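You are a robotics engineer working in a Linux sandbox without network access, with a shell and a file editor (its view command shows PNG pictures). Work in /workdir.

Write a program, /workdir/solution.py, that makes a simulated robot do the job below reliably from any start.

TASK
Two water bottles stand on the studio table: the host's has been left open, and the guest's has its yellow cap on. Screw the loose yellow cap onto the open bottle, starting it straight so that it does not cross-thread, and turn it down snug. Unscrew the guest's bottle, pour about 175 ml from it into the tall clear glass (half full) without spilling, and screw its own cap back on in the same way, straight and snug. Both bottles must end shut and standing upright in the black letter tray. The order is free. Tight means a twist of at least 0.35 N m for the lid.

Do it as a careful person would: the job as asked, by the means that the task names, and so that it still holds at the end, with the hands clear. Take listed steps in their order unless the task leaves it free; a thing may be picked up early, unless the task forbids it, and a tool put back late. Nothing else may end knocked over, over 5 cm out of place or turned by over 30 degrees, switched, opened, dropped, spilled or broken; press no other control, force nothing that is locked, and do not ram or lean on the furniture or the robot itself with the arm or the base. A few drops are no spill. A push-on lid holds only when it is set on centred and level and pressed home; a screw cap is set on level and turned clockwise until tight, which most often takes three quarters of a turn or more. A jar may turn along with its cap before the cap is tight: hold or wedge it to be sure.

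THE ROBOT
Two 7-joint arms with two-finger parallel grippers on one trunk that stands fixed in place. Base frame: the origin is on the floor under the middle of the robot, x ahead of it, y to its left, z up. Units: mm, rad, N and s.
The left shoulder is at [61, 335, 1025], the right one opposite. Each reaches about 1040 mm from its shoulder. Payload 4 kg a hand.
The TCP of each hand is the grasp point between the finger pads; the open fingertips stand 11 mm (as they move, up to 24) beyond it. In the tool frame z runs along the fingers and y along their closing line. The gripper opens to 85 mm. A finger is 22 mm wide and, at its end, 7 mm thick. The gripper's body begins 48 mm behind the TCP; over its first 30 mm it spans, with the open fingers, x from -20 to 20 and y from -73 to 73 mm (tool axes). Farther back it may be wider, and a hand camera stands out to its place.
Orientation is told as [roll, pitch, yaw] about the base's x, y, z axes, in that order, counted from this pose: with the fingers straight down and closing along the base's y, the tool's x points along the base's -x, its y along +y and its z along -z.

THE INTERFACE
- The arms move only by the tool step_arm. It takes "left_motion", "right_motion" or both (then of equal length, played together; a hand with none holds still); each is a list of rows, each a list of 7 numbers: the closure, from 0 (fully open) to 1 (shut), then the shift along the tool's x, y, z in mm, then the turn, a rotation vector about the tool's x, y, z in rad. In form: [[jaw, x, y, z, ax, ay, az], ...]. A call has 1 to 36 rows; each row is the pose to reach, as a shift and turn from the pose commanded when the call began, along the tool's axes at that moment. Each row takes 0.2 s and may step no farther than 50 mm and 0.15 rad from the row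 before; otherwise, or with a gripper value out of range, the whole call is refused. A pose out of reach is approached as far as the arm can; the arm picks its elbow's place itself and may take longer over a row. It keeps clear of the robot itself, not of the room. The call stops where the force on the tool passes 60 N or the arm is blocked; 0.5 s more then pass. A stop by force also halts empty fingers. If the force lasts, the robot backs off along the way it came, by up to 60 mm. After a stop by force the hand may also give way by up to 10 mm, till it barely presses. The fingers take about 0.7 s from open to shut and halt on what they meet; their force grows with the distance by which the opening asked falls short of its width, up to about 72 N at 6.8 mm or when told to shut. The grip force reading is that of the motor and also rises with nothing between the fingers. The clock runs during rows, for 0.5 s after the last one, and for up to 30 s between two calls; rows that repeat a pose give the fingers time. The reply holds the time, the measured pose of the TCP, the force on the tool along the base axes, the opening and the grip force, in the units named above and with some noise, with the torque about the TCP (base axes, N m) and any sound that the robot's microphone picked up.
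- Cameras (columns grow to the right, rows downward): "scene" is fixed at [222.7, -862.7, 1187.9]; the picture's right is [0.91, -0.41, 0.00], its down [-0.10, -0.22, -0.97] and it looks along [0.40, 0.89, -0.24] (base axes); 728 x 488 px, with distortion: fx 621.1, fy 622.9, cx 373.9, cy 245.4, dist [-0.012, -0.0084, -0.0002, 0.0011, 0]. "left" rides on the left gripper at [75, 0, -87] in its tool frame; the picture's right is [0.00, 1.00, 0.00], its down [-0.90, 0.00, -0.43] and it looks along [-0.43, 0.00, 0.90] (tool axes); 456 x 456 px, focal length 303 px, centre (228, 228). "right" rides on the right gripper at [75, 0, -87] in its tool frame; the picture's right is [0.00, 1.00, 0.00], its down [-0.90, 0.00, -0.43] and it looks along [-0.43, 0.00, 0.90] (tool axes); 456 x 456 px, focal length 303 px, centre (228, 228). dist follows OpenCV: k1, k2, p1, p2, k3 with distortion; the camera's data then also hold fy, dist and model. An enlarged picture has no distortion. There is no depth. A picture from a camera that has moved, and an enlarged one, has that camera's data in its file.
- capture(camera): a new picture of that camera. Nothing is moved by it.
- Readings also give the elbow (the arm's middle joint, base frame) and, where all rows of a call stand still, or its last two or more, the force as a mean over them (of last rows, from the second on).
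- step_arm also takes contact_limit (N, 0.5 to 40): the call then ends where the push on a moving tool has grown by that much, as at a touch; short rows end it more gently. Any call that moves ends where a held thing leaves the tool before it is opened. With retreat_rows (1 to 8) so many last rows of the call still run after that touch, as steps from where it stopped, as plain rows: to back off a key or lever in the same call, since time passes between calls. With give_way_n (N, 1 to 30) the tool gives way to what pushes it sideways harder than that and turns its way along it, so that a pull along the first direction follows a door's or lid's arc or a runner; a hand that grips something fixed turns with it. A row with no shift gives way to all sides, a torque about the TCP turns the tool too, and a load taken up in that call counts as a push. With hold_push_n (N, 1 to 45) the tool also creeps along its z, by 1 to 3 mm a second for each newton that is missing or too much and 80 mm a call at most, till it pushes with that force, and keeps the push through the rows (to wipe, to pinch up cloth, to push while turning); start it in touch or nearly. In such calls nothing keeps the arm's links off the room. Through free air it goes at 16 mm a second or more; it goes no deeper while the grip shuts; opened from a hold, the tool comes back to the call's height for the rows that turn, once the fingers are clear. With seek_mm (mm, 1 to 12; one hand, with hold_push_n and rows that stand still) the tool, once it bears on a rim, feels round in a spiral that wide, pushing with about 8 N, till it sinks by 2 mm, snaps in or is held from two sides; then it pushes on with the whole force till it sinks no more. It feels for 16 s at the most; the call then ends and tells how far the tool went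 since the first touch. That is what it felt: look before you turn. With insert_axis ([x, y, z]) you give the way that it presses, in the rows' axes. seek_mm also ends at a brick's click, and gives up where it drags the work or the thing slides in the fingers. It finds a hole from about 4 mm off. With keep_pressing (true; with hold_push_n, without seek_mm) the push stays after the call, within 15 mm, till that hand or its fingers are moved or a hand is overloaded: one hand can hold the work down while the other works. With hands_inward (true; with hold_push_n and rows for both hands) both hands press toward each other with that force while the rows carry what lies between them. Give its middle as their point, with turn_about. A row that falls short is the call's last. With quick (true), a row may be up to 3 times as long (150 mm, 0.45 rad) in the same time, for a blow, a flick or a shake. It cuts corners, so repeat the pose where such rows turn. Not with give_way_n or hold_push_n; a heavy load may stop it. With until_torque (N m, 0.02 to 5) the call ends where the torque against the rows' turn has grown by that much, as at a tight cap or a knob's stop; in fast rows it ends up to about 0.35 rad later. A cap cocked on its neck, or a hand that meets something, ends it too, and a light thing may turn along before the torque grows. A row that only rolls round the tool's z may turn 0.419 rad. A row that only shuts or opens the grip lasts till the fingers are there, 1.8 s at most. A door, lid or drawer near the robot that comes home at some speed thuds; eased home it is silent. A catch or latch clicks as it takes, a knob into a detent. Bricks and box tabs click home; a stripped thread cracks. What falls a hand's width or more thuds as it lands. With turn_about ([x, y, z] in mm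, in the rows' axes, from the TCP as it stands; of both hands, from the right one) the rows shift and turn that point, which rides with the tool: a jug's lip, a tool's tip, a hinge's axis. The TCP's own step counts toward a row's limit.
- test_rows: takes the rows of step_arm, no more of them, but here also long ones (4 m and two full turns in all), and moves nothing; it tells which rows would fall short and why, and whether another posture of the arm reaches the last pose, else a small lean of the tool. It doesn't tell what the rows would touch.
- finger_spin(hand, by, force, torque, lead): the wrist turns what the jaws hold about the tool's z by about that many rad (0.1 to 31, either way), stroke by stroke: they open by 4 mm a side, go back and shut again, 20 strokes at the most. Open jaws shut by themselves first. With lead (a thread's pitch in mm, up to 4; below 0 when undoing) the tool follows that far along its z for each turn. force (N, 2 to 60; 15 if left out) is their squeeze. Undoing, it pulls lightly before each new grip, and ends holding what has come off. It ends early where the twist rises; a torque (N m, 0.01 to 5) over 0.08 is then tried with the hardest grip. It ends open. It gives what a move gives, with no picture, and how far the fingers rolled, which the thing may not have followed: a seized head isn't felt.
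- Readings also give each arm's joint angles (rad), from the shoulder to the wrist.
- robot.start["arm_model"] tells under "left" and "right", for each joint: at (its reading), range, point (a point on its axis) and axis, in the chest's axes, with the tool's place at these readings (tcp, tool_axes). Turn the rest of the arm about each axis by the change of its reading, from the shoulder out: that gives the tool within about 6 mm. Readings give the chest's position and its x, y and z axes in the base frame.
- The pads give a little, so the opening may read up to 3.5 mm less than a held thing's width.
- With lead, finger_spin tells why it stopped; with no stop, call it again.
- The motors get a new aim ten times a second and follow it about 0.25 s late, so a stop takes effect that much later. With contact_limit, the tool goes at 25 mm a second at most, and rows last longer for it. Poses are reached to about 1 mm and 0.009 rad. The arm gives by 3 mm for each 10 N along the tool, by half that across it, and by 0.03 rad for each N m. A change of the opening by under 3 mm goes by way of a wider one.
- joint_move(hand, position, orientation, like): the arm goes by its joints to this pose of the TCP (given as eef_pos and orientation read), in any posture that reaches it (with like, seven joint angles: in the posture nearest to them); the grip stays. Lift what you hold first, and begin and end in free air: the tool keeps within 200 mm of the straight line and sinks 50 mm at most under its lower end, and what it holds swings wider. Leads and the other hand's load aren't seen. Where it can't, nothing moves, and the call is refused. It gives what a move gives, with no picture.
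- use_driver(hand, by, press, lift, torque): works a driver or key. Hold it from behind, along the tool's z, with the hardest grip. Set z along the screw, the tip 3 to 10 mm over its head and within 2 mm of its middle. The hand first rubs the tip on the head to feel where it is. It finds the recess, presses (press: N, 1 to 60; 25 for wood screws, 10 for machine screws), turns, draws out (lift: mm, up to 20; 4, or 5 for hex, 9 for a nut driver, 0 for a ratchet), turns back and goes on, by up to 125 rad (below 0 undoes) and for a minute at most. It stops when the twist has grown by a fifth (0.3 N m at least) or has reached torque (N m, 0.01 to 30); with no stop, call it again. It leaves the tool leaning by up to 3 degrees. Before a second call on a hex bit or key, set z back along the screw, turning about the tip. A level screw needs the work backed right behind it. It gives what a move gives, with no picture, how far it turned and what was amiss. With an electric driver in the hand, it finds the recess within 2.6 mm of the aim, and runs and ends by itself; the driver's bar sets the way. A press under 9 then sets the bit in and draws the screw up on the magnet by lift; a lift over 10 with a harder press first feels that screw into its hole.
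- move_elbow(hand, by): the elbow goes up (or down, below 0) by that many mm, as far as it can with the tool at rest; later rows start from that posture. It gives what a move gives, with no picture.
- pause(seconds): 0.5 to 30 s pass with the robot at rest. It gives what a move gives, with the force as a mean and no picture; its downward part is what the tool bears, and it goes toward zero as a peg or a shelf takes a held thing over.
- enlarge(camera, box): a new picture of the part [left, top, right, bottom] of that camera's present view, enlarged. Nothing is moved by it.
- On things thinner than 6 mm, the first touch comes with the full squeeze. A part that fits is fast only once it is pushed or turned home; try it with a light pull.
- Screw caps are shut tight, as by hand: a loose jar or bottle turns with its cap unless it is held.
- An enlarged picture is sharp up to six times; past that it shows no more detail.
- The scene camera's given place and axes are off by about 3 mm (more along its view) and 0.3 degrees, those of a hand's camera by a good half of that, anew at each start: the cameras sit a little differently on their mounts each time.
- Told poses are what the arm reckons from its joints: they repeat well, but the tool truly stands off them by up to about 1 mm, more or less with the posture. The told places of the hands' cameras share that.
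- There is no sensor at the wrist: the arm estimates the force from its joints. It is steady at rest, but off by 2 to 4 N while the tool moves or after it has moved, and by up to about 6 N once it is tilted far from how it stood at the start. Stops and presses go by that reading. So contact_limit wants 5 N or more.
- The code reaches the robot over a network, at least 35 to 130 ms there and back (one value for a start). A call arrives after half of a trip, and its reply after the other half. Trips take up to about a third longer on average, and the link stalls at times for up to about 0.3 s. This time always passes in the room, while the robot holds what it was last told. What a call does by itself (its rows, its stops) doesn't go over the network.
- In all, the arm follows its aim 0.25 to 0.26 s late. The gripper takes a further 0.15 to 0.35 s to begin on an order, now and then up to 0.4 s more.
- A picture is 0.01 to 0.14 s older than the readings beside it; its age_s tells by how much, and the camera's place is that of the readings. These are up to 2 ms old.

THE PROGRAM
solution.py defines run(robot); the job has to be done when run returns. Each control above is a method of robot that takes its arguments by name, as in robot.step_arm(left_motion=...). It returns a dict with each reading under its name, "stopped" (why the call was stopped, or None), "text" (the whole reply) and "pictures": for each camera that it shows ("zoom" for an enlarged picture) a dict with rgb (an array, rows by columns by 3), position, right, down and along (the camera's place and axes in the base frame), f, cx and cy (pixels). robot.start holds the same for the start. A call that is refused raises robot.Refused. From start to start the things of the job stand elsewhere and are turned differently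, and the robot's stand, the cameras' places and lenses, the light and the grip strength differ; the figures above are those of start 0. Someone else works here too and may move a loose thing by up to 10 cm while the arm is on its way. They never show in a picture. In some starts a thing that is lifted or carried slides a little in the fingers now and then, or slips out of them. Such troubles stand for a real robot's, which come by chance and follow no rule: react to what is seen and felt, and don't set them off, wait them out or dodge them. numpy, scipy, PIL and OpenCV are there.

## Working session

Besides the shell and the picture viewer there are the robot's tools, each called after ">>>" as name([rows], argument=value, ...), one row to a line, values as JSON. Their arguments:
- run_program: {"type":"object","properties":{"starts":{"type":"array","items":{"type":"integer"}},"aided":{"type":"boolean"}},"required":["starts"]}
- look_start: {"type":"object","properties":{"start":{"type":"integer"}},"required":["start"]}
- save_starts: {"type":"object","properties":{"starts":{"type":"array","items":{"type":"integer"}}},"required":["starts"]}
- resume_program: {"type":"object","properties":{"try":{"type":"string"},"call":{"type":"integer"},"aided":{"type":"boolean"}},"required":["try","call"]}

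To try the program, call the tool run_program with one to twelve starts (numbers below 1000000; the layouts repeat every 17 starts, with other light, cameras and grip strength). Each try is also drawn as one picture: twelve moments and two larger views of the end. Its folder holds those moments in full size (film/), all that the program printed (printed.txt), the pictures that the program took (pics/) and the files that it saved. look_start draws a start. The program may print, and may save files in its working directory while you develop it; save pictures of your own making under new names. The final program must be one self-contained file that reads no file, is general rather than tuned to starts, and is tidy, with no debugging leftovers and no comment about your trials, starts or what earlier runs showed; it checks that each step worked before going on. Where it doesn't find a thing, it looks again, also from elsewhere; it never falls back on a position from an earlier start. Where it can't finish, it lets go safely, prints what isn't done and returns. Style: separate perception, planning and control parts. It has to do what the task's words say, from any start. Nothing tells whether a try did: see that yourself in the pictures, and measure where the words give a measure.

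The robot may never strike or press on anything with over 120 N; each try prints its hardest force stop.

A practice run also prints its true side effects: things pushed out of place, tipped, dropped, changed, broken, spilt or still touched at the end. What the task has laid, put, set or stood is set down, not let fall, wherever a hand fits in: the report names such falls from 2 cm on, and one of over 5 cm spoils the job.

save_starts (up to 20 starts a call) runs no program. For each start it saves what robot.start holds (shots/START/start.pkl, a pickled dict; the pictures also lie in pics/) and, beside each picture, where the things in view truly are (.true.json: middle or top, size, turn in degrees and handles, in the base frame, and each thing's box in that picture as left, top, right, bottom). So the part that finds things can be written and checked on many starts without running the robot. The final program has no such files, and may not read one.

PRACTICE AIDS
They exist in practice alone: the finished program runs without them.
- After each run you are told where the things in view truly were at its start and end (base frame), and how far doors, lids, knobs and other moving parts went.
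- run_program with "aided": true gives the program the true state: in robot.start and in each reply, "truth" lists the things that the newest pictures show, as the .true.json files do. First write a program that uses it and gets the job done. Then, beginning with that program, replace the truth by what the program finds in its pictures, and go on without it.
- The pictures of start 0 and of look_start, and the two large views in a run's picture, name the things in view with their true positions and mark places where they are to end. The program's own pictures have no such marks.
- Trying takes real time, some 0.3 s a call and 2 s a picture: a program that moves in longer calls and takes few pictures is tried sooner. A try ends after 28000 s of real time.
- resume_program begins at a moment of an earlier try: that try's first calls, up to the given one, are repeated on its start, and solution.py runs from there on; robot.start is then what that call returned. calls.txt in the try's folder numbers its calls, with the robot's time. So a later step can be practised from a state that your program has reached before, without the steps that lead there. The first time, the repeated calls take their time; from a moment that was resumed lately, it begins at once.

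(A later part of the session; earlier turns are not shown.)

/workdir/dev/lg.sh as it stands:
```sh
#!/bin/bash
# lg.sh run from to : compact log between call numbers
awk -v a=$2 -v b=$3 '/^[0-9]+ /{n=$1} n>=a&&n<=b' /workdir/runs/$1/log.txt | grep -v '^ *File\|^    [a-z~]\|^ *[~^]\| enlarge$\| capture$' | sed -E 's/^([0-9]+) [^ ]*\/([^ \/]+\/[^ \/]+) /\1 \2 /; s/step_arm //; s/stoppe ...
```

>>> run_program(starts=[0,2,6,9,10,11,12,13,14,15,16,1], aided=true)

```text
start 0: the program ran to its end; ended at 1101 s after 478 calls; force stops 0; side effects: none; picture: runs/017_start0/film.png
truly, at the start (base frame, mm): water bottle middle [648.0, -359.0, 856.0], turned 138.0 degrees; letter tray middle [570.0, -50.0, 782.0], turned 0.0 degrees; water bottle middle [537.0, 204.0, 856.0], turned -65.0 degrees; tall glass middle [626.0, 311.0, 825.0], turned 60.0 degrees; lid middle [537.0, 204.0, 960.0], turned -65.0 degrees; guest boom swivel middle [754.0, 121.0, 847.0], turned to -0.0 degrees (shut 0.0, open 40.0)
truly, at the end (base frame, mm): water bottle middle [617.0, -150.0, 860.0], turned 154.0 degrees; letter tray middle [570.0, -50.0, 782.0], turned 0.0 degrees; water bottle middle [538.0, 14.0, 860.0], turned -55.0 degrees; tall glass middle [626.0, 311.0, 825.0], turned 60.0 degrees
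truly, parts that move: guest boom swivel turns from 0 (shut) to 40 (open) degrees: -0 at the start, -0 to -0 on the way, -0 at the end; dial turns from 0 (shut) to 355 (open) degrees: 0 at the start, 0 to 0 on the way, 0 at the end; host boom swivel turns from 0 (shut) to 40 (open) degrees: -0 at the start, -0 to -0 on the way, -0 at the end; host boom arm turns from 0 (shut) to 45 (open) degrees: -0 at the start, -0 to -0 on the way, -0 at the end; guest gain knob turns from 0 (shut) to 270 (open) degrees: 135 at the start, 135 to 135 on the way, 135 at the end
MODE 0 invert
INJECT before pick_cap
Trouble: injected.
The host's bottle is 6 mm from where it was.
The host's bottle is 0 mm from where it was.
The host's bottle is 0 mm from where it was.
The host's bottle is 0 mm from where it was.
The host's bottle is 0 mm from where it was.
Trouble: the host's bottle does not stay in its place.
The host's bottle is 0 mm from where it was.
The host's bottle is 0 mm from where it was.
The host's bottle is 0 mm from where it was.
The host's bottle is 0 mm from where it was.
The host's bottle is 0 mm from where it was.
Trouble: the host's bottle does not stay in its place.
The host's bottle is 0 mm from where it was.
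The host's bottle is 1 mm from where it was.
The host's bottle is 0 mm from where it was.
The host's bottle is 0 mm from where it was.
The host's bottle is 0 mm from where it was.
Trouble: the host's bottle does not stay in its place.
The host's bottle is 0 mm from where it was.
The host's bottle is 0 mm from where it was.
The host's bottle is 0 mm from where it was.
The host's bottle is 0 mm from where it was.
The host's bottle is 0 mm from where it was.
Trouble: the host's bottle does not stay in its place.
The glass holds about 175 ml.
The guest's bottle has slid by 11.5 mm.
The guest's cap has slid by 0.9 mm.
The guest's bottle is shut: 262 degrees, 0.59 N m.
Not done: the host's bottle has not been shut snug.

start 2: the program ran to its end; ended at 1263 s after 542 calls; force stops 0; side effects: none; picture: runs/017_start2/film.png
truly, at the start (base frame, mm): water bottle middle [580.0, -311.0, 856.0], turned 90.0 degrees; letter tray middle [520.0, 0.0, 782.0], turned 0.0 degrees; water bottle middle [630.0, 230.0, 856.0], turned -129.0 degrees; tall glass middle [626.0, 401.0, 825.0], turned 6.0 degrees; lid middle [630.0, 230.0, 960.0], turned -129.0 degrees; music fader middle [480.0, -735.0, 788.0], slid to 0.0 (shut 0.0, open 60.0); guest fader middle [540.0, -635.0, 788.0], slid to 60.0 (shut 0.0, open 60.0)
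truly, at the end (base frame, mm): water bottle middle [565.0, -101.0, 860.0], turned 78.0 degrees; letter tray middle [519.0, 0.0, 782.0], turned 0.0 degrees; water bottle middle [482.0, 24.0, 860.0], turned -135.0 degrees; tall glass middle [626.0, 401.0, 825.0], turned 6.0 degrees
truly, parts that move: music fader slides from 0 (shut) to 60 (open) mm: 0 at the start, 0 to 0 on the way, 0 at the end; guest fader slides from 0 (shut) to 60 (open) mm: 60 at the start, 60 to 60 on the way, 60 at the end; guest boom swivel turns from 0 (shut) to 40 (open) degrees: -0 at the start, -0 to -0 on the way, -0 at the end; dial turns from 0 (shut) to 355 (open) degrees: 0 at the start, 0 to 0 on the way, 0 at the end; host boom swivel turns from 0 (shut) to 40 (open) degrees: -0 at the start, -0 to -0 on the way, -0 at the end; guest mute button slides from 0 (shut) to 2 (open) mm: -0 at the start, -0 to -0 on the way, -0 at the end; guest gain knob turns from 0 (shut) to 270 (open) degrees: 135 at the start, 135 to 135 on the way, 135 at the end; host boom arm turns from 0 (shut) to 45 (open) degrees: -0 at the start, -0 to -0 on the way, -0 at the end
MODE 2 edge
INJECT before pick_cap
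Trouble: injected.
The host's bottle is 3 mm from where it was.
The host's bottle is 0 mm from where it was.
The host's bottle is 0 mm from where it was.
The host's bottle is 0 mm from where it was.
The host's bottle is 0 mm from where it was.
Trouble: the host's bottle does not stay in its place.
The host's bottle is 0 mm from where it was.
The host's bottle is 0 mm from where it was.
The host's bottle is 0 mm from where it was.
The host's bottle is 0 mm from where it was.
The host's bottle is 0 mm from where it was.
Trouble: the host's bottle does not stay in its place.
The host's bottle is 0 mm from where it was.
The host's bottle is 0 mm from where it was.
The host's bottle is 0 mm from where it was.
The host's bottle is 0 mm from where it was.
The host's bottle is 0 mm from where it was.
Trouble: the host's bottle does not stay in its place.
The host's bottle is 0 mm from where it was.
The host's bottle is 0 mm from where it was.
The host's bottle is 1 mm from where it was.
The host's bottle is 0 mm from where it was.
The host's bottle is 0 mm from where it was.
Trouble: the host's bottle does not stay in its place.
The guest's bottle has slid by 34.6 mm.
Trouble: the guest's bottle is sliding out of the left hand.
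The guest's bottle is 26 mm from where it was.
Trouble: the guest's bottle slipped out of the left hand.
The glass holds about 179 ml.
The guest's cap has slid by 1.4 mm.
The guest's bottle is shut: 253 degrees, 0.54 N m.
Not done: the host's bottle has not been shut snug.

start 6: the program ran to its end; ended at 576 s after 317 calls; force stops 0; side effects: none; picture: runs/017_start6/film.png
truly, at the start (base frame, mm): water bottle middle [591.0, -337.0, 856.0], turned -105.0 degrees; letter tray middle [520.0, -50.0, 782.0], turned 0.0 degrees; water bottle middle [637.0, 196.0, 856.0], turned -14.0 degrees; tall glass middle [476.0, 216.0, 825.0], turned 24.0 degrees; lid middle [637.0, 196.0, 960.0], turned -14.0 degrees
truly, at the end (base frame, mm): water bottle middle [569.0, -151.0, 860.0], turned -81.0 degrees; letter tray middle [520.0, -50.0, 782.0], turned 0.0 degrees; water bottle middle [471.0, -51.0, 860.0], turned -15.0 degrees; tall glass middle [476.0, 216.0, 825.0], turned 24.0 degrees; lid middle [569.0, -151.0, 964.0], turned 55.0 degrees; lid middle [471.0, -51.0, 964.0], turned 20.0 degrees
truly, parts that move: guest boom swivel turns from 0 (shut) to 40 (open) degrees: -0 at the start, -0 to -0 on the way, -0 at the end; host boom swivel turns from 0 (shut) to 40 (open) degrees: -0 at the start, -0 to -0 on the way, -0 at the end; guest fader slides from 0 (shut) to 60 (open) mm: 60 at the start, 60 to 60 on the way, 60 at the end; guest mute button slides from 0 (shut) to 2 (open) mm: -0 at the start, -0 to -0 on the way, -0 at the end; guest gain knob turns from 0 (shut) to 270 (open) degrees: 135 at the start, 135 to 135 on the way, 135 at the end; host boom arm turns from 0 (shut) to 45 (open) degrees: -0 at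 the start, -0 to -0 on the way, -0 at the end; guest boom arm turns from 0 (shut) to 45 (open) degrees: -0 at the start, -0 to -0 on the way, -0 at the end; dial turns from 0 (shut) to 355 (open) degrees: 0 at the start, 0 to 0 on the way, 0 at the end
MODE 6 hover
INJECT before check_load
Trouble: the host's cap slipped out of the right hand.
The host's bottle is shut: 274 degrees, 0.75 N m.
The glass holds about 174 ml.
The guest's bottle is shut: 258 degrees, 0.50 N m.
The job is done.

start 9: the program ran to its end; ended at 574 s after 299 calls; force stops 0; side effects: none; picture: runs/017_start9/film.png
truly, at the start (base frame, mm): water bottle middle [601.0, -321.0, 856.0], turned -114.0 degrees; letter tray middle [570.0, 0.0, 782.0], turned 0.0 degrees; water bottle middle [573.0, 272.0, 856.0], turned 62.0 degrees; tall glass middle [563.0, 483.0, 825.0], turned 24.0 degrees; lid middle [573.0, 272.0, 960.0], turned 62.0 degrees; lid middle [500.0, -270.0, 756.0], turned -90.0 degrees; host boom swivel middle [764.0, -187.0, 847.0], turned to -0.0 degrees (shut 0.0, open 40.0)
truly, at the end (base frame, mm): water bottle middle [603.0, -102.0, 860.0], turned -91.0 degrees; letter tray middle [570.0, 0.0, 782.0], turned 0.0 degrees; water bottle middle [515.0, 56.0, 860.0], turned 64.0 degrees; tall glass middle [563.0, 483.0, 825.0], turned 24.0 degrees
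truly, parts that move: host boom swivel turns from 0 (shut) to 40 (open) degrees: -0 at the start, -0 to -0 on the way, -0 at the end; dial turns from 0 (shut) to 355 (open) degrees: 0 at the start, 0 to 0 on the way, 0 at the end; guest fader slides from 0 (shut) to 60 (open) mm: 60 at the start, 60 to 60 on the way, 60 at the end; guest mute button slides from 0 (shut) to 2 (open) mm: -0 at the start, -0 to -0 on the way, -0 at the end; music fader slides from 0 (shut) to 60 (open) mm: 0 at the start, 0 to 0 on the way, 0 at the end; guest gain knob turns from 0 (shut) to 270 (open) degrees: 135 at the start, 135 to 135 on the way, 135 at the end; host gain knob turns from 0 (shut) to 270 (open) degrees: 135 at the start, 135 to 135 on the way, 135 at the end; host mute button slides from 0 (shut) to 2 (open) mm: -0 at the start, -0 to -0 on the way, -0 at the end
MODE 9 off
The host's bottle has slid by 6.6 mm.
The host's bottle is shut: 271 degrees, 0.69 N m.
INJECT after feel
Trouble: the guest's cap slipped out of the right hand.
The guest's bottle has slid by 8.0 mm.
The glass holds about 174 ml.
The guest's bottle is shut: 264 degrees, 0.58 N m.
The job is done.

start 10: the program ran to its end; ended at 2538 s after 1016 calls; force stops 0; side effects: none; picture: runs/017_start10/film.png
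truly, at the start (base frame, mm): water bottle middle [549.0, -305.0, 856.0], turned -131.0 degrees; letter tray middle [520.0, -50.0, 782.0], turned 0.0 degrees; water bottle middle [516.0, 206.0, 856.0], turned -6.0 degrees; tall glass middle [572.0, 373.0, 825.0], turned -115.0 degrees; lid middle [516.0, 206.0, 960.0], turned -6.0 degrees; guest boom swivel middle [704.0, 121.0, 847.0], turned to -0.0 degrees (shut 0.0, open 40.0); lid middle [450.0, -320.0, 756.0], turned -90.0 degrees; host boom swivel middle [714.0, -237.0, 847.0], turned to -0.0 degrees (shut 0.0, open 40.0)
truly, at the end (base frame, mm): water bottle middle [568.0, -151.0, 860.0], turned -111.0 degrees; letter tray middle [519.0, -51.0, 782.0], turned 0.0 degrees; water bottle middle [516.0, 21.0, 860.0], turned -4.0 degrees; tall glass middle [572.0, 373.0, 825.0], turned -115.0 degrees; lid middle [568.0, -151.0, 964.0], turned 166.0 degrees
truly, parts that move: guest boom swivel turns from 0 (shut) to 40 (open) degrees: -0 at the start, -0 to -0 on the way, -0 at the end; host boom swivel turns from 0 (shut) to 40 (open) degrees: -0 at the start, -0 to -0 on the way, -0 at the end; dial turns from 0 (shut) to 355 (open) degrees: 0 at the start, 0 to 0 on the way, 0 at the end; guest fader slides from 0 (shut) to 60 (open) mm: 60 at the start, 60 to 60 on the way, 60 at the end; guest mute button slides from 0 (shut) to 2 (open) mm: -0 at the start, -0 to -0 on the way, -0 at the end; guest gain knob turns from 0 (shut) to 270 (open) degrees: 135 at the start, 135 to 135 on the way, 135 at the end; host boom arm turns from 0 (shut) to 45 (open) degrees: -0 at the start, -0 to -0 on the way, -0 at the end; guest boom arm turns from 0 (shut) to 45 (open) degrees: -0 at the start, -0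 to -0 on the way, -0 at the end
MODE 10 watch
The host's bottle is shut: 272 degrees, 0.54 N m.
INJECT after tilt
Trouble: the guest's cap slipped out of the right hand.
Trouble: the right hand did not get through: out of reach.
Trouble: the right hand did not get through: out of reach.
Trouble: the right hand did not get through: out of reach.
Trouble: the right hand did not get through: out of reach.
Trouble: the right hand did not get through: out of reach.
Trouble: the right hand did not get through: out of reach.
Trouble: the right hand did not get through: out of reach.
Trouble: the right hand did not get through: out of reach.
Trouble: the right hand did not get through: out of reach.
Not done: the glass is not poured; the guest's bottle has not been shut snug.

start 11: the program ran to its end; ended at 752 s after 444 calls; force stops 0; side effects: none; picture: runs/017_start11/film.png
truly, at the start (base frame, mm): water bottle middle [625.0, -310.0, 856.0], turned 73.0 degrees; letter tray middle [570.0, 0.0, 782.0], turned 0.0 degrees; water bottle middle [517.0, 254.0, 856.0], turned -165.0 degrees; tall glass middle [546.0, 535.0, 825.0], turned -112.0 degrees; lid middle [517.0, 254.0, 960.0], turned -165.0 degrees; lid middle [500.0, -270.0, 756.0], turned -90.0 degrees; host boom swivel middle [764.0, -187.0, 847.0], turned to -0.0 degrees (shut 0.0, open 40.0)
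truly, at the end (base frame, mm): water bottle middle [594.0, -100.0, 860.0], turned 97.0 degrees; letter tray middle [570.0, -1.0, 782.0], turned 0.0 degrees; water bottle middle [516.0, 247.0, 856.0], turned -166.0 degrees; tall glass middle [546.0, 535.0, 825.0], turned -112.0 degrees; lid middle [516.0, 247.0, 960.0], turned -166.0 degrees; guest boom swivel middle [754.0, 171.0, 847.0], turned to -0.0 degrees (shut 0.0, open 40.0); lid middle [576.0, 102.0, 760.0], turned -6.0 degrees; sticky notes middle [780.0, 285.0, 755.0], turned -84.0 degrees; highlighter middle [752.0, 419.0, 758.0], turned 8.0 degrees
truly, parts that move: host boom swivel turns from 0 (shut) to 40 (open) degrees: -0 at the start, -0 to -0 on the way, -0 at the end; dial turns from 0 (shut) to 355 (open) degrees: 0 at the start, 0 to 0 on the way, 0 at the end; guest fader slides from 0 (shut) to 60 (open) mm: 60 at the start, 60 to 60 on the way, 60 at the end; guest mute button slides from 0 (shut) to 2 (open) mm: -0 at the start, -0 to -0 on the way, -0 at the end; guest gain knob turns from 0 (shut) to 270 (open) degrees: 135 at the start, 135 to 135 on the way, 135 at the end; host fader slides from 0 (shut) to 60 (open) mm: 60 at the start, 60 to 60 on the way, 60 at the end; host boom arm turns from 0 (shut) to 45 (open) degrees: -0 at the start, -0 to -0 on the way, -0 at the end; host mute button slides from 0 (shut) to 2 (open) mm: -0 at the start, -0 to -0 on the way, -0 at the end
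MODE 11 beside
INJECT after swing
Trouble: the host's cap slipped out of the right hand.
Trouble: the right hand did not get through: out of reach.
Trouble: the right hand did not get through: out of reach.
Trouble: the right hand did not get through: out of reach.
Trouble: the right hand did not get through: out of reach.
Trouble: no way to work on the bottle in the tray.
Trouble: no way to work on the bottle in the tray.
Trouble: no way to work on the bottle in the tray.
Trouble: no way to work on the bottle in the tray.
Trouble: no way to work on the bottle in the tray.
Trouble: no way to work on the bottle in the tray.
Trouble: no way to work on the bottle in the tray.
Trouble: no way to work on the bottle in the tray.
Trouble: no way to work on the bottle in the tray.
Trouble: no way to work on the bottle in the tray.
Not done: the glass is not poured; the host's bottle has not been shut snug; the guest's bottle is not in the tray; the bottles could not be checked.

start 12: the program ran to its end; ended at 533 s after 287 calls; force stops 0; side effects: none; picture: runs/017_start12/film.png
truly, at the start (base frame, mm): water bottle middle [605.0, -293.0, 856.0], turned -30.0 degrees; letter tray middle [520.0, 0.0, 782.0], turned 0.0 degrees; water bottle middle [487.0, 261.0, 856.0], turned -134.0 degrees; tall glass middle [517.0, 515.0, 825.0], turned -51.0 degrees; lid middle [487.0, 261.0, 960.0], turned -134.0 degrees; lid middle [450.0, -270.0, 756.0], turned -90.0 degrees; host boom swivel middle [714.0, -187.0, 847.0], turned to -0.0 degrees (shut 0.0, open 40.0)
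truly, at the end (base frame, mm): water bottle middle [574.0, -96.0, 860.0], turned -46.0 degrees; letter tray middle [520.0, 0.0, 782.0], turned 0.0 degrees; water bottle middle [505.0, 51.0, 860.0], turned -125.0 degrees; tall glass middle [517.0, 515.0, 825.0], turned -51.0 degrees
truly, parts that move: host boom swivel turns from 0 (shut) to 40 (open) degrees: -0 at the start, -0 to -0 on the way, -0 at the end; dial turns from 0 (shut) to 355 (open) degrees: 0 at the start, 0 to 0 on the way, 0 at the end; host boom arm turns from 0 (shut) to 45 (open) degrees: -0 at the start, -0 to -0 on the way, -0 at the end; guest fader slides from 0 (shut) to 60 (open) mm: 60 at the start, 60 to 60 on the way, 60 at the end; guest mute button slides from 0 (shut) to 2 (open) mm: -0 at the start, -0 to -0 on the way, -0 at the end; guest gain knob turns from 0 (shut) to 270 (open) degrees: 135 at the start, 135 to 135 on the way, 135 at the end; guest boom swivel turns from 0 (shut) to 40 (open) degrees: -0 at the start, -0 to -0 on the way, -0 at the end; guest boom arm turns from 0 (shut) to 45 (open) degrees: -0 at the start, -0 to -0 on the way, -0 at the end
MODE 12 moved
INJECT after survey
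The tray has been moved.
The host's bottle is 93 mm from where it was.
The host's cap is 94 mm from where it was.
The host's cap has slid by 4.3 mm.
The host's bottle is shut: 272 degrees, 0.67 N m.
The guest's bottle is 91 mm from where it was.
The glass holds about 181 ml.
The guest's cap has slid by 1.4 mm.
The guest's cap has slid by 2.3 mm.
The guest's bottle is shut: 259 degrees, 0.59 N m.
The job is done.

start 13: the program ran to its end; ended at 476 s after 266 calls; force stops 0; side effects: none; picture: runs/017_start13/film.png
truly, at the start (base frame, mm): water bottle middle [533.0, -377.0, 856.0], turned 102.0 degrees; letter tray middle [520.0, -100.0, 782.0], turned 0.0 degrees; water bottle middle [612.0, 142.0, 856.0], turned 81.0 degrees; tall glass middle [474.0, 277.0, 825.0], turned 75.0 degrees; lid middle [612.0, 142.0, 960.0], turned 81.0 degrees; guest boom swivel middle [704.0, 71.0, 847.0], turned to -0.0 degrees (shut 0.0, open 40.0); lid middle [450.0, -370.0, 756.0], turned -90.0 degrees
truly, at the end (base frame, mm): water bottle middle [572.0, -200.0, 860.0], turned 113.0 degrees; letter tray middle [520.0, -100.0, 782.0], turned 0.0 degrees; water bottle middle [523.0, -47.0, 860.0], turned 83.0 degrees; tall glass middle [474.0, 277.0, 825.0], turned 75.0 degrees; lid middle [572.0, -200.0, 964.0], turned -177.0 degrees
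truly, parts that move: guest boom swivel turns from 0 (shut) to 40 (open) degrees: -0 at the start, -0 to -0 on the way, -0 at the end; dial turns from 0 (shut) to 355 (open) degrees: 0 at the start, 0 to 0 on the way, 0 at the end; host boom swivel turns from 0 (shut) to 40 (open) degrees: -0 at the start, -0 to -0 on the way, -0 at the end; host boom arm turns from 0 (shut) to 45 (open) degrees: -0 at the start, -0 to -0 on the way, -0 at the end; guest fader slides from 0 (shut) to 60 (open) mm: 60 at the start, 60 to 60 on the way, 60 at the end; guest mute button slides from 0 (shut) to 2 (open) mm: -0 at the start, -0 to -0 on the way, -0 at the end; guest gain knob turns from 0 (shut) to 270 (open) degrees: 135 at the start, 135 to 135 on the way, 135 at the end; guest boom arm turns from 0 (shut) to 45 (open) degrees: -0 at the start, -0 to -0 on the way, -0 at the end
MODE 13 glass
The host's bottle is shut: 271 degrees, 0.75 N m.
INJECT before bring_to_glass
The glass has been moved.
The glass holds about 174 ml.
The guest's bottle is shut: 267 degrees, 0.62 N m.
The job is done.

start 14: the program ran to its end; ended at 656 s after 378 calls; force stops 0; side effects: none; picture: runs/017_start14/film.png
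truly, at the start (base frame, mm): water bottle middle [597.0, -369.0, 856.0], turned -9.0 degrees; letter tray middle [498.0, -112.0, 782.0], turned 13.0 degrees; water bottle middle [506.0, 152.0, 856.0], turned -91.0 degrees; tall glass middle [459.0, 442.0, 825.0], turned 129.0 degrees; lid middle [506.0, 152.0, 960.0], turned -91.0 degrees; guest boom swivel middle [704.0, 71.0, 847.0], turned to -0.0 degrees (shut 0.0, open 40.0)
truly, at the end (base frame, mm): water bottle middle [573.0, -197.0, 860.0], turned -1.0 degrees; letter tray middle [498.0, -112.0, 782.0], turned 13.0 degrees; water bottle middle [488.0, -43.0, 860.0], turned -90.0 degrees; tall glass middle [459.0, 442.0, 825.0], turned 129.0 degrees; lid middle [573.0, -197.0, 964.0], turned -114.0 degrees; lid middle [488.0, -43.0, 964.0], turned -54.0 degrees
truly, parts that move: guest boom swivel turns from 0 (shut) to 40 (open) degrees: -0 at the start, -0 to -0 on the way, -0 at the end; dial turns from 0 (shut) to 355 (open) degrees: 0 at the start, 0 to 0 on the way, 0 at the end; host boom swivel turns from 0 (shut) to 40 (open) degrees: -0 at the start, -0 to -0 on the way, -0 at the end; host boom arm turns from 0 (shut) to 45 (open) degrees: -0 at the start, -0 to -0 on the way, -0 at the end; guest fader slides from 0 (shut) to 60 (open) mm: 60 at the start, 60 to 60 on the way, 60 at the end; guest gain knob turns from 0 (shut) to 270 (open) degrees: 135 at the start, 135 to 135 on the way, 135 at the end; host fader slides from 0 (shut) to 60 (open) mm: 60 at the start, 60 to 60 on the way, 60 at the end; host gain knob turns from 0 (shut) to 270 (open) degrees: 135 at the start, 135 to 135 on the way, 135 at the end
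MODE 14 late
INJECT after home_in
Trouble: the host's bottle is not in front of the left hand.
The host's bottle is 77 mm from where it was.
INJECT after home_in
Trouble: the host's cap is not under the right hand.
The host's cap is 71 mm from where it was.
The host's bottle is shut: 269 degrees, 0.78 N m.
INJECT after home_in
Trouble: the guest's bottle is not under the left hand.
The guest's bottle is 68 mm from where it was.
The guest's bottle has slid by 30.3 mm.
Trouble: the guest's bottle is sliding out of the left hand.
The guest's bottle is 22 mm from where it was.
The guest's bottle has slid by 6.1 mm.
The guest's bottle has slid by 3.7 mm.
The glass holds about 178 ml.
The guest's cap has slid by 4.8 mm.
The guest's bottle is shut: 261 degrees, 0.55 N m.
The job is done.

start 15: the program ran to its end; ended at 1203 s after 739 calls; force stops 0; side effects: water tipped; spilled 355 ml or g; something was spilt; picture: runs/017_start15/film.png
truly, at the start (base frame, mm): water bottle middle [637.0, -324.0, 856.0], turned -5.0 degrees; letter tray middle [570.0, -50.0, 782.0], turned 0.0 degrees; water bottle middle [562.0, 214.0, 856.0], turned -102.0 degrees; tall glass middle [573.0, 421.0, 825.0], turned -126.0 degrees; lid middle [562.0, 214.0, 960.0], turned -103.0 degrees; lid middle [500.0, -320.0, 756.0], turned -90.0 degrees; guest boom swivel middle [754.0, 121.0, 847.0], turned to -0.0 degrees (shut 0.0, open 40.0); host boom swivel middle [764.0, -237.0, 847.0], turned to -0.0 degrees (shut 0.0, open 40.0)
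truly, at the end (base frame, mm): water bottle middle [528.0, -161.0, 787.0], turned 40.0 degrees; letter tray middle [569.0, -46.0, 782.0], turned 0.0 degrees; water bottle middle [541.0, -1.0, 860.0], turned -107.0 degrees; tall glass middle [573.0, 421.0, 825.0], turned -126.0 degrees
truly, parts that move: guest boom swivel turns from 0 (shut) to 40 (open) degrees: -0 at the start, -0 to -0 on the way, -0 at the end; host boom swivel turns from 0 (shut) to 40 (open) degrees: -0 at the start, -0 to -0 on the way, -0 at the end; dial turns from 0 (shut) to 355 (open) degrees: 0 at the start, 0 to 0 on the way, 0 at the end; guest fader slides from 0 (shut) to 60 (open) mm: 60 at the start, 60 to 60 on the way, 60 at the end; host boom arm turns from 0 (shut) to 45 (open) degrees: -0 at the start, -0 to -0 on the way, -0 at the end; guest gain knob turns from 0 (shut) to 270 (open) degrees: 135 at the start, 135 to 135 on the way, 135 at the end; guest mute button slides from 0 (shut) to 2 (open) mm: -0 at the start, -0 to -0 on the way, -0 at the end
MODE 15 bottle
INJECT after lift
Trouble: the host's bottle slipped out of the left hand.
Trouble: the host's bottle is nowhere to be seen.
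Trouble: the host's bottle is nowhere to be seen.
Trouble: the host's bottle is nowhere to be seen.
Trouble: the host's bottle is nowhere to be seen.
The glass holds about 174 ml.
The guest's cap has slid by 0.7 mm.
The guest's bottle is shut: 262 degrees, 0.64 N m.
Trouble: the host's bottle is nowhere to be seen.
Trouble: the host's bottle is nowhere to be seen.
Trouble: the host's bottle is nowhere to be seen.
Trouble: the host's bottle is nowhere to be seen.
Trouble: the host's bottle is nowhere to be seen.
Not done: the host's bottle has not been shut snug; the host's bottle is not in the tray; the bottles could not be checked.

start 16: the program ran to its end; ended at 1015 s after 596 calls; force stops 0; side effects: water tipped; picture: runs/017_start16/film.png
truly, at the start (base frame, mm): water bottle middle [468.0, -305.0, 856.0], turned 91.0 degrees; letter tray middle [470.0, 0.0, 782.0], turned 0.0 degrees; water bottle middle [534.0, 218.0, 856.0], turned -2.0 degrees; tall glass middle [390.0, 465.0, 825.0], turned 97.0 degrees; lid middle [534.0, 218.0, 960.0], turned -2.0 degrees; lid middle [400.0, -270.0, 756.0], turned -90.0 degrees; host boom swivel middle [664.0, -187.0, 847.0], turned to -0.0 degrees (shut 0.0, open 40.0); binder clip middle [660.0, -290.0, 758.0], turned -70.0 degrees
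truly, at the end (base frame, mm): water bottle middle [517.0, -100.0, 860.0], turned 130.0 degrees; letter tray middle [470.0, -2.0, 782.0], turned 0.0 degrees; water bottle middle [395.0, 375.0, 782.0], turned -75.0 degrees; tall glass middle [386.0, 482.0, 825.0], turned 92.0 degrees; lid middle [517.0, -100.0, 964.0], turned 165.0 degrees
truly, parts that move: host boom swivel turns from 0 (shut) to 40 (open) degrees: -0 at the start, -0 to -0 on the way, -0 at the end; guest boom swivel turns from 0 (shut) to 40 (open) degrees: -0 at the start, -0 to -0 on the way, -0 at the end; dial turns from 0 (shut) to 355 (open) degrees: 0 at the start, 0 to 0 on the way, 0 at the end; guest fader slides from 0 (shut) to 60 (open) mm: 60 at the start, 60 to 60 on the way, 60 at the end; guest mute button slides from 0 (shut) to 2 (open) mm: -0 at the start, -0 to -0 on the way, -0 at the end; guest gain knob turns from 0 (shut) to 270 (open) degrees: 135 at the start, 135 to 135 on the way, 135 at the end; host fader slides from 0 (shut) to 60 (open) mm: 60 at the start, 60 to 60 on the way, 60 at the end; host boom arm turns from 0 (shut) to 45 (open) degrees: -0 at the start, -0 to -0 on the way, -0 at the end
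MODE 16 bycap
The host's bottle is shut: 271 degrees, 0.59 N m.
INJECT after lift
Trouble: the guest's bottle slipped out of the left hand.
Trouble: the guest's bottle is nowhere to be seen.
Trouble: the guest's bottle is nowhere to be seen.
Trouble: the guest's bottle is nowhere to be seen.
Trouble: the guest's bottle is nowhere to be seen.
Trouble: the guest's bottle is nowhere to be seen.
Trouble: the guest's bottle is nowhere to be seen.
Trouble: the guest's bottle is nowhere to be seen.
Trouble: the guest's bottle is nowhere to be seen.
Trouble: the guest's bottle is nowhere to be seen.
Not done: the glass is not poured; the guest's bottle is not in the tray; the bottles could not be checked.

start 1: the program ran to its end; ended at 652 s after 325 calls; force stops 0; side effects: none; picture: runs/017_start1/film.png
truly, at the start (base frame, mm): water bottle middle [633.0, -353.0, 856.0], turned 132.0 degrees; letter tray middle [570.0, -50.0, 782.0], turned 0.0 degrees; water bottle middle [510.0, 241.0, 856.0], turned 0.0 degrees; tall glass middle [585.0, 425.0, 825.0], turned 38.0 degrees; lid middle [510.0, 241.0, 960.0], turned 0.0 degrees; guest boom swivel middle [754.0, 121.0, 847.0], turned to -0.0 degrees (shut 0.0, open 40.0); guest fader middle [590.0, -685.0, 788.0], slid to 60.0 (shut 0.0, open 60.0)
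truly, at the end (base frame, mm): water bottle middle [622.0, -146.0, 860.0], turned 140.0 degrees; letter tray middle [570.0, -50.0, 782.0], turned 0.0 degrees; water bottle middle [523.0, 2.0, 860.0], turned 0.0 degrees; tall glass middle [585.0, 425.0, 825.0], turned 38.0 degrees
truly, parts that move: guest boom swivel turns from 0 (shut) to 40 (open) degrees: -0 at the start, -0 to -0 on the way, -0 at the end; guest fader slides from 0 (shut) to 60 (open) mm: 60 at the start, 60 to 60 on the way, 60 at the end; dial turns from 0 (shut) to 355 (open) degrees: 0 at the start, 0 to 0 on the way, 0 at the end; host boom swivel turns from 0 (shut) to 40 (open) degrees: -0 at the start, -0 to -0 on the way, -0 at the end; host boom arm turns from 0 (shut) to 45 (open) degrees: -0 at the start, -0 to -0 on the way, -0 at the end; guest gain knob turns from 0 (shut) to 270 (open) degrees: 135 at the start, 135 to 135 on the way, 135 at the end; host gain knob turns from 0 (shut) to 270 (open) degrees: 135 at the start, 135 to 135 on the way, 135 at the end
MODE 1 offhigh
The host's bottle is shut: 272 degrees, 0.73 N m.
INJECT after withdraw
Trouble: the guest's cap slipped out of the right hand.
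Trouble: the neck of the guest's bottle cannot be made out.
Trouble: the guest's bottle is not in front of the left hand.
Trouble: the guest's bottle is not in front of the left hand.
Trouble: the guest's bottle is not in front of the left hand.
Trouble: the guest's bottle is not in front of the left hand.
The guest's bottle is 3 mm from where it was.
Trouble: the guest's bottle is not in front of the left hand.
The guest's bottle is 3 mm from where it was.
Trouble: the guest's bottle is not in front of the left hand.
Trouble: the guest's bottle is not in front of the left hand.
Trouble: the guest's bottle is not in front of the left hand.
Not done: the glass is not poured; the guest's bottle has not been shut snug.
```

```bash
cd /workdir/dev; grep -n "INJECT\|Trouble" ../runs/017_start0/log.txt | head -4; n=$(awk '/INJECT/{print last; exit} /^[0-9]+ /{last=$1}' ../runs/017_start0/log.txt); ./lg.sh 017_start0 $n $((n+62))
```

```text
102:>>> INJECT before pick_cap
159:>>> Trouble: injected.
253:>>> Trouble: the host's bottle does not stay in its place.
341:>>> Trouble: the host's bottle does not stay in its place.
61 withdraw/go R p[618.9 -151.4 1100.3] F[1 1 -0] Mz-0.08 w49.1 g0 t101/229
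   TRUE water bottle [617.0, -150.0, 860.0] tilt 0 yaw 154.0
>>> INJECT before pick_cap
   cheapest reach the cap: -0.226319057688529
62 swing/try_swing joint_move R p[498.8 -318.9 1100.3] F[1 -0 0] Mz0.04 w49.1 g0 t108/245
63 settle/pause pause L p[619.0 -150.8 869.6] F[-2 -2 -0] Mz0.48 w55.6 g38 R p[498.9 -319.0 1100.2] F[1 -0 0] Mz0.12 w49.1 g0 t110/249
   fit_yellow 3 [501.0 -320.4 750.5] d[1.8 -1.0 0.5] sup 0.98
65 come_over/go R p[499.9 -320.5 820.2] F[1 0 1] Mz0.04 w49.1 g0 t113/257
66 settle/pause pause L p[619.0 -150.8 869.6] F[-1 -2 1] Mz0.36 w55.6 g37 R p[500.2 -320.5 820.7] F[1 0 0] Mz-0.02 w49.1 g0 t114/259
   fit_yellow 3 [501.1 -319.9 751.3] d[0.2 0.5 1.3] sup 0.98
   cheapest turn the cap over: (array([ 499.13, -369.45,  750.  ]), np.float64(1.2217304763960306))
68 creep/feel R p[500.8 -320.0 776.1] F[-0 -0 0] Mz0.03 w49.1 g0 t117/266
69 take/set_jaw R p[500.8 -319.9 776.0] F[0 -0 0] Mz0.02 w31.2 g56 t119/271
   TRUE lid [500.0, -320.0, 757.0] tilt 0 yaw -90.0
70 take/pause pause L p[619.0 -150.8 869.6] F[-1 -2 -1] Mz0.45 w55.6 g38 R p[500.8 -319.9 776.0] F[-0 -0 0] Mz-0.06 w31.2 g56 t120/274
71 withdraw/go R p[499.5 -320.3 1100.4] F[3 1 -2] Mz-0.25 w31.2 g56 t125/286
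   TRUE lid [498.0, -320.0, 1081.0] tilt 0 yaw -90.0
72 swing/try_swing joint_move R p[499.1 -369.3 1100.1] F[-0 0 -0] Mz-0.09 w31.2 g56 t130/302
   TRUE lid [499.0, -370.0, 1083.0] tilt 0 yaw -8.0
73 lay_cap/carry R p[498.9 -369.4 800.9] F[0 -0 2] Mz-0.10 w31.2 g55 t135/317
   TRUE lid [498.0, -370.0, 786.0] tilt 0 yaw -8.0
74 feel_down/feel R p[498.0 -369.6 773.4] F[1 0 2] Mz-0.09 w31.2 g55 t138/326 STOP r12 the force on the tool changed by as much as was asked; the commanded pose now lies on the row's line, a
   TRUE lid [498.0, -370.0, 758.0] tilt 0 yaw -8.0
75 feel_down/feel R p[498.3 -369.7 773.4] F[1 -1 1] Mz-0.15 w31.2 g55 t140/329 STOP r5 the force on the tool changed by as much as was asked; the commanded pose now lies on the row's line, a
   TRUE lid [498.0, -371.0, 758.0] tilt 0 yaw -8.0
76 release/set_jaw R p[498.2 -369.7 773.4] F[1 -1 1] Mz-0.10 w50.1 g0 t141/332
   TRUE lid [498.0, -371.0, 756.0] tilt 0 yaw -9.0
77 roll_over/go R p[501.4 -361.4 781.8] F[-0 -3 -2] Mz-0.33 w50.1 g0 t143/337
78 creep/feel R p[500.4 -362.3 776.6] F[0 -2 -2] Mz0.00 w50.1 g0 t144/339
79 roll_over/set_jaw R p[500.3 -362.4 776.6] F[0 -2 -2] Mz-0.14 w31.2 g55 t146/344
   TRUE lid [497.0, -370.0, 757.0] tilt 0 yaw -9.0
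80 roll_over/go R p[501.4 -362.3 802.9] F[1 -2 -3] Mz-0.09 w31.2 g56 t147/346
   TRUE lid [498.0, -370.0, 783.0] tilt 0 yaw -9.0
81 turn_over/roll_over R p[491.8 -389.3 790.2] F[2 3 2] Mz-0.05 w31.2 g56 t150/358
   TRUE lid [499.0, -370.0, 782.0] tilt 90 yaw -20.0
82 roll_over/feel R p[490.7 -389.2 774.2] F[2 2 4] Mz-0.02 w31.2 g55 t154/366 STOP r14 the force on the tool changed by as much as was asked; the commanded pose now lies on the row's line, a
   TRUE lid [498.0, -370.0, 766.0] tilt 90 yaw -20.0
83 roll_over/set_jaw R p[490.7 -389.0 774.2] F[2 3 2] Mz0.02 w40.0 g0 t155/369
   TRUE lid [500.0, -371.0, 766.0] tilt 90 yaw -20.0
84 turn_over/roll_over R p[497.0 -374.8 791.9] F[-0 -1 -1] Mz-0.01 w40.0 g0 t158/374
   TRUE lid [501.0, -371.0, 766.0] tilt 90 yaw -20.0
85 roll_over/go R p[504.5 -352.6 783.7] F[2 -2 -2] Mz-0.26 w40.0 g0 t160/379
86 creep/feel R p[503.1 -352.9 778.8] F[2 -1 -2] Mz-0.09 w40.0 g0 t161/381
   TRUE lid [501.0, -370.0, 766.0] tilt 88 yaw -20.0
87 roll_over/set_jaw R p[503.3 -352.8 779.1] F[2 -1 -2] Mz-0.21 w31.6 g56 t162/384
   TRUE lid [497.0, -369.0, 766.0] tilt 88 yaw -19.0
88 roll_over/go R p[504.7 -353.2 796.4] F[-0 -2 -2] Mz-0.10 w31.6 g56 t163/387
   TRUE lid [499.0, -370.0, 783.0] tilt 89 yaw -19.0
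89 turn_over/roll_over R p[494.5 -382.3 800.0] F[1 2 3] Mz-0.21 w31.6 g56 t167/398
   TRUE lid [499.0, -369.0, 783.0] tilt 179 yaw -21.0
90 roll_over/feel R p[494.0 -382.6 774.3] F[1 3 4] Mz0.09 w31.6 g56 t172/409 STOP r20 the force on the tool changed by as much as was asked; the commanded pose now lies on the row's line, as
   TRUE lid [499.0, -370.0, 757.0] tilt 178 yaw -22.0
91 roll_over/set_jaw R p[494.0 -382.5 774.3] F[1 4 3] Mz0.07 w40.4 g0 t173/412
   TRUE lid [498.0, -370.0, 756.0] tilt 180 yaw -21.0
92 turn_over/roll_over R p[500.1 -364.1 783.2] F[0 -0 -2] Mz-0.04 w40.4 g0 t175/417
93 release/set_jaw R p[500.2 -363.7 783.1] F[0 0 -2] Mz0.06 w49.1 g0 t177/420
94 withdraw/go R p[498.4 -363.1 1099.8] F[0 -0 0] Mz-0.25 w49.1 g0 t180/425
>>> Trouble: injected.
95 swing/try_swing joint_move R p[320.4 -299.9 1290.4] F[2 2 0] Mz-0.25 w49.1 g0 t182/430
96 feel_down/feel L p[619.0 -150.8 869.5] F[0 -1 1] Mz0.24 w55.6 g37 t183/434 STOP r3 the force on the tool changed by as much as was asked; the commanded pose now lies on the row's line, as
97 feel_down/feel L p[619.1 -150.9 869.5] F[0 -2 0] Mz0.35 w55.6 g38 t186/438 STOP r7 the force on the tool changed by as much as was asked; the commanded pose now lies on the row's line, as
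98 release/set_jaw L p[619.0 -150.8 869.4] F[0 -3 -2] Mz0.42 w85.2 g0 t187/440
99 withdraw/go L p[561.9 -101.9 869.7] F[-1 -1 -1] Mz0.33 w85.2 g0 t188/442
100 withdraw/go L p[561.5 -102.0 1099.8] F[2 -1 -1] Mz-0.14 w85.2 g0 t191/445
   locate_tray [567.5 -50.0 750.0] 0.0
   cheapest hold the bottle: -0.6981317007977318
102 swing/try_swing joint_move L p[559.4 -101.2 1099.7] F[0 -2 -1] Mz0.16 w85.2 g0 t193/450
103 settle/pause pause L p[559.5 -101.2 1099.4] F[1 -2 -1] Mz0.15 w85.2 g0 R p[320.6 -300.0 1290.2] F[0 2 1] Mz-0.38 w49.1 g0 t194/452
   fit_yellow 2 [621.2 -152.7 743.6] d[4.2 -3.6 -10.4] sup 0.99
   fit_yellow 2 [621.2 -152.6 743.7] d[2.8 -2.2 -10.3] sup 0.97
   fit_yellow 2 [919.0 -42.3 750.1] d[8.5 6.4 0.1] sup 0.24
108 swing/try_swing joint_move L p[329.7 520.2 1230.2] F[2 -1 1] Mz0.25 w85.2 g0 t203/466
109 swing/try_swing joint_move R p[370.1 -130.4 1189.8] F[2 1 -0] Mz-0.22 w49.1 g0 t209/473
110 settle/pause pause L p[329.9 520.1 1230.0] F[0 -2 1] Mz0.39 w85.2 g0 R p[370.2 -130.4 1189.8] F[2 1 0] Mz-0.10 w49.1 g0 t210/475
   fit_yellow 2 [622.8 -150.0 747.2] d[5.7 -0.9 -6.8] sup 0.99
112 swing/try_swing joint_move R p[320.1 -300.5 1289.8] F[3 0 -0] Mz0.00 w49.1 g0 t217/484
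>>> The host's bottle is 6 mm from where it was.
   cheapest hold the bottle: -0.6981317007977318
113 swing/try_swing joint_move L p[564.8 -102.0 1100.0] F[-0 -0 -0] Mz0.23 w85.2 g0 t224/491
114 settle/pause pause L p[565.0 -101.7 1100.4] F[-2 -1 -0] Mz0.38 w85.2 g0 R p[320.1 -300.2 1289.9] F[1 1 -1] Mz-0.16 w49.1 g0 t225/494
   fit_yellow 2 [620.8 -152.3 743.3] d[-2.0 -2.3 -10.7] sup 1.00
   fit_yellow 2 [620.8 -152.3 743.4] d[2.5 -1.7 -10.6] sup 1.00
   fit_yellow 2 [922.0 -42.4 750.2] d[8.4 6.6 0.2] sup 0.24
119 swing/try_swing joint_move L p[330.0 520.3 1230.4] F[1 -2 1] Mz0.10 w85.2 g0 t233/508
120 swing/try_swing joint_move R p[370.5 -130.2 1189.5] F[2 -0 -1] Mz-0.06 w49.1 g0 t240/515
121 settle/pause pause L p[330.1 520.1 1230.1] F[0 -2 0] Mz0.22 w85.2 g0 R p[370.5 -130.3 1189.5] F[2 -0 -0] Mz-0.01 w49.1 g0 t241/517
   fit_yellow 2 [622.9 -149.7 747.1] d[0.1 0.3 -6.9] sup 0.99
123 swing/try_swing joint_move R p[320.1 -300.1 1289.5] F[1 3 -2] Mz-0.45 w49.1 g0 t248/527
>>> The host's bottle is 0 mm from where it was.
   cheapest hold the bottle: -0.6981317007977318
```

```bash
cd /workdir/dev; grep -n "fit_yellow 2" ../runs/017_start0/log.txt | head -24 | cut -c1-110; ./lg.sh 017_start0 40 60 | cut -c1-150; cat rp.py; python3 rp.py 4 400 017_start0:25,44,104,111
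```

```text
13:      fit_yellow 2 [537.1 204.5 750.0] d[-1.7 -0.7 -0.0] sup 0.95
15:      fit_yellow 2 [452.2 -162.8 749.8] d[-6.0 -5.4 -0.2] sup 0.36
17:      fit_yellow 2 [703.6 0.5 749.7] d[-10.6 12.0 -0.3] sup 0.27
26:      fit_yellow 2 [648.7 -360.6 748.0] d[2.6 -1.6 -2.0] sup 1.00
45:      fit_yellow 2 [648.5 -359.6 747.4] d[-0.2 1.1 -2.6] sup 1.00
49:      fit_yellow 2 [648.6 -359.7 748.6] d[0.1 -0.1 -1.4] sup 1.00
55:      fit_yellow 2 [-114.1 -0.0 21.9] d[-1.0 -0.0 -1.0] sup 0.98
60:      fit_yellow 2 [-114.1 -0.0 21.9] d[-0.0 0.0 -0.0] sup 0.98
71:      fit_yellow 2 [-115.0 -0.1 20.0] d[-0.9 -0.1 -1.9] sup 0.99
79:      fit_yellow 2 [619.3 -151.3 752.5] d[1.8 -1.8 -1.5] sup 0.99
84:      fit_yellow 2 [-114.1 0.2 19.2] d[-1.3 0.2 -4.6] sup 0.95
91:      fit_yellow 2 [614.8 -150.0 751.1] d[-4.5 1.3 -2.9] sup 0.97
95:      fit_yellow 2 [617.8 -147.8 753.3] d[-1.5 3.4 -0.7] sup 0.97
97:      fit_yellow 2 [616.6 -149.3 754.9] d[-2.7 2.0 0.9] sup 0.99
172:      fit_yellow 2 [621.2 -152.7 743.6] d[4.2 -3.6 -10.4] sup 0.99
175:      fit_yellow 2 [621.2 -152.6 743.7] d[2.8 -2.2 -10.3] sup 0.97
177:      fit_yellow 2 [919.0 -42.3 750.1] d[8.5 6.4 0.1] sup 0.24
182:      fit_yellow 2 [622.8 -150.0 747.2] d[5.7 -0.9 -6.8] sup 0.99
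189:      fit_yellow 2 [620.8 -152.3 743.3] d[-2.0 -2.3 -10.7] sup 1.00
192:      fit_yellow 2 [620.8 -152.3 743.4] d[2.5 -1.7 -10.6] sup 1.00
194:      fit_yellow 2 [922.0 -42.4 750.2] d[8.4 6.6 0.2] sup 0.24
199:      fit_yellow 2 [622.9 -149.7 747.1] d[0.1 0.3 -6.9] sup 0.99
206:      fit_yellow 2 [620.8 -152.7 743.5] d[-2.1 -3.0 -10.5] sup 1.00
209:      fit_yellow 2 [620.7 -152.7 743.5] d[2.4 -2.6 -10.5] sup 0.99
40 set_down/carry L p[617.5 -149.5 876.7] F[-1 -2 -4] Mz0.34 w56.0 g34 t73/159
   TRUE water bottle [616.0, -149.0, 867.0] tilt 1 yaw 153.0
41 set_down/feel L p[617.9 -150.0 870.1] F[-0 -2 -2] Mz0.38 w56.0 g34 t75/165 STOP r9 the force on the tool changed by as much as was asked; the comma
   TRUE water bottle [617.0, -149.0, 860.0] tilt 0 yaw 153.0
42 release/set_jaw L p[617.9 -150.0 870.3] F[-1 -2 -1] Mz0.34 w76.4 g0 t77/169
43 regrip/pause pause L p[617.9 -150.0 870.1] F[-1 -3 -0] Mz0.54 w76.4 g0 R p[319.8 -299.9 1290.3] F[3 2 0] Mz-0.13 w85.2 g0 t78/170
   fit_yellow 2 [619.3 -151.3 752.5] d[1.8 -1.8 -1.5] sup 0.99
45 creep/feel L p[619.3 -150.7 869.3] F[-1 -1 1] Mz0.31 w76.8 g0 t79/174
46 take/set_jaw L p[619.1 -150.8 869.3] F[-2 -2 -0] Mz0.39 w56.0 g33 t81/178
47 take/pause pause L p[619.1 -150.8 869.3] F[-2 -2 0] Mz0.39 w56.0 g34 R p[319.8 -299.9 1290.3] F[2 1 1] Mz-0.04 w85.2 g0 t82/182
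   fit_yellow 2 [-114.1 0.2 19.2] d[-1.3 0.2 -4.6] sup 0.95
49 release/set_jaw R p[319.8 -299.9 1290.3] F[2 1 1] Mz-0.15 w49.1 g0 t84/186
50 swing/try_swing joint_move R p[619.6 -151.5 1052.9] F[-0 -0 -0] Mz0.07 w49.1 g0 t88/197
51 release/set_jaw L p[619.0 -150.8 869.3] F[-1 -2 1] Mz0.44 w76.4 g0 t89/201
52 settle/pause pause L p[619.1 -150.8 869.3] F[-1 -3 1] Mz0.51 w76.4 g0 R p[619.5 -151.4 1052.8] F[-0 -0 -1] Mz0.05 w49.1 g0 t90/203
   fit_yellow 2 [614.8 -150.0 751.1] d[-4.5 1.3 -2.9] sup 0.97
55 fetch_cap/calibrate R p[619.6 -151.6 1052.4] F[1 2 -1] Mz0.00 w49.1 g0 t95/215
56 settle/pause pause L p[619.1 -150.7 869.3] F[-0 -1 -1] Mz0.32 w76.4 g0 R p[619.5 -151.7 1052.9] F[1 1 -1] Mz-0.02 w49.1 g0 t96/217
   fit_yellow 2 [617.8 -147.8 753.3] d[-1.5 3.4 -0.7] sup 0.97
   fit_yellow 2 [616.6 -149.3 754.9] d[-2.7 2.0 0.9] sup 0.99
59 take/set_jaw L p[619.0 -150.7 869.6] F[-0 -2 -2] Mz0.31 w55.6 g38 t99/226
60 take/pause pause L p[619.0 -150.7 869.6] F[-1 -2 -2] Mz0.42 w55.6 g38 R p[619.5 -151.7 1052.8] F[0 1 -1] Mz-0.16 w49.1 g0 t100/227
"""pictures of a run by the call number of log.txt"""
import glob,re,sys,pics
def files(run):
    run=run if '/' in run else '/workdir/runs/'+run
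    calls=[l.split() for l in open(run+'/log.txt') if re.match(r'\d+ \S+ (capture|enlarge)$',l.strip())]
    fs=[f for f in sorted(glob.glob(run+'/pics/*.png'),key=lambda f:int(f.split('/')[-1].split('_')[0])) if not f.split('/')[-1].startswith('000')]
    return {int(c[0]):(f,c[1]) for c,f in zip(calls,fs)}
def pic(run,n): return pics.load(files(run)[n][0])
if __name__=='__main__':
    from mont import mont
    out=[]
    for a in sys.argv[3:]:
        if ':' in a: run,a=a.split(':')
        out+=[files(run)[int(n)][0] for n in a.split(',')]
    mont(out,int(sys.argv[1]),int(sys.argv[2]))Traceback (most recent call last):
  File "/workdir/dev/rp.py", line 14, in <module>
    out+=[files(run)[int(n)][0] for n in a.split(',')]
          ~~~~~~~~~~^^^^^^^^
KeyError: 25
```

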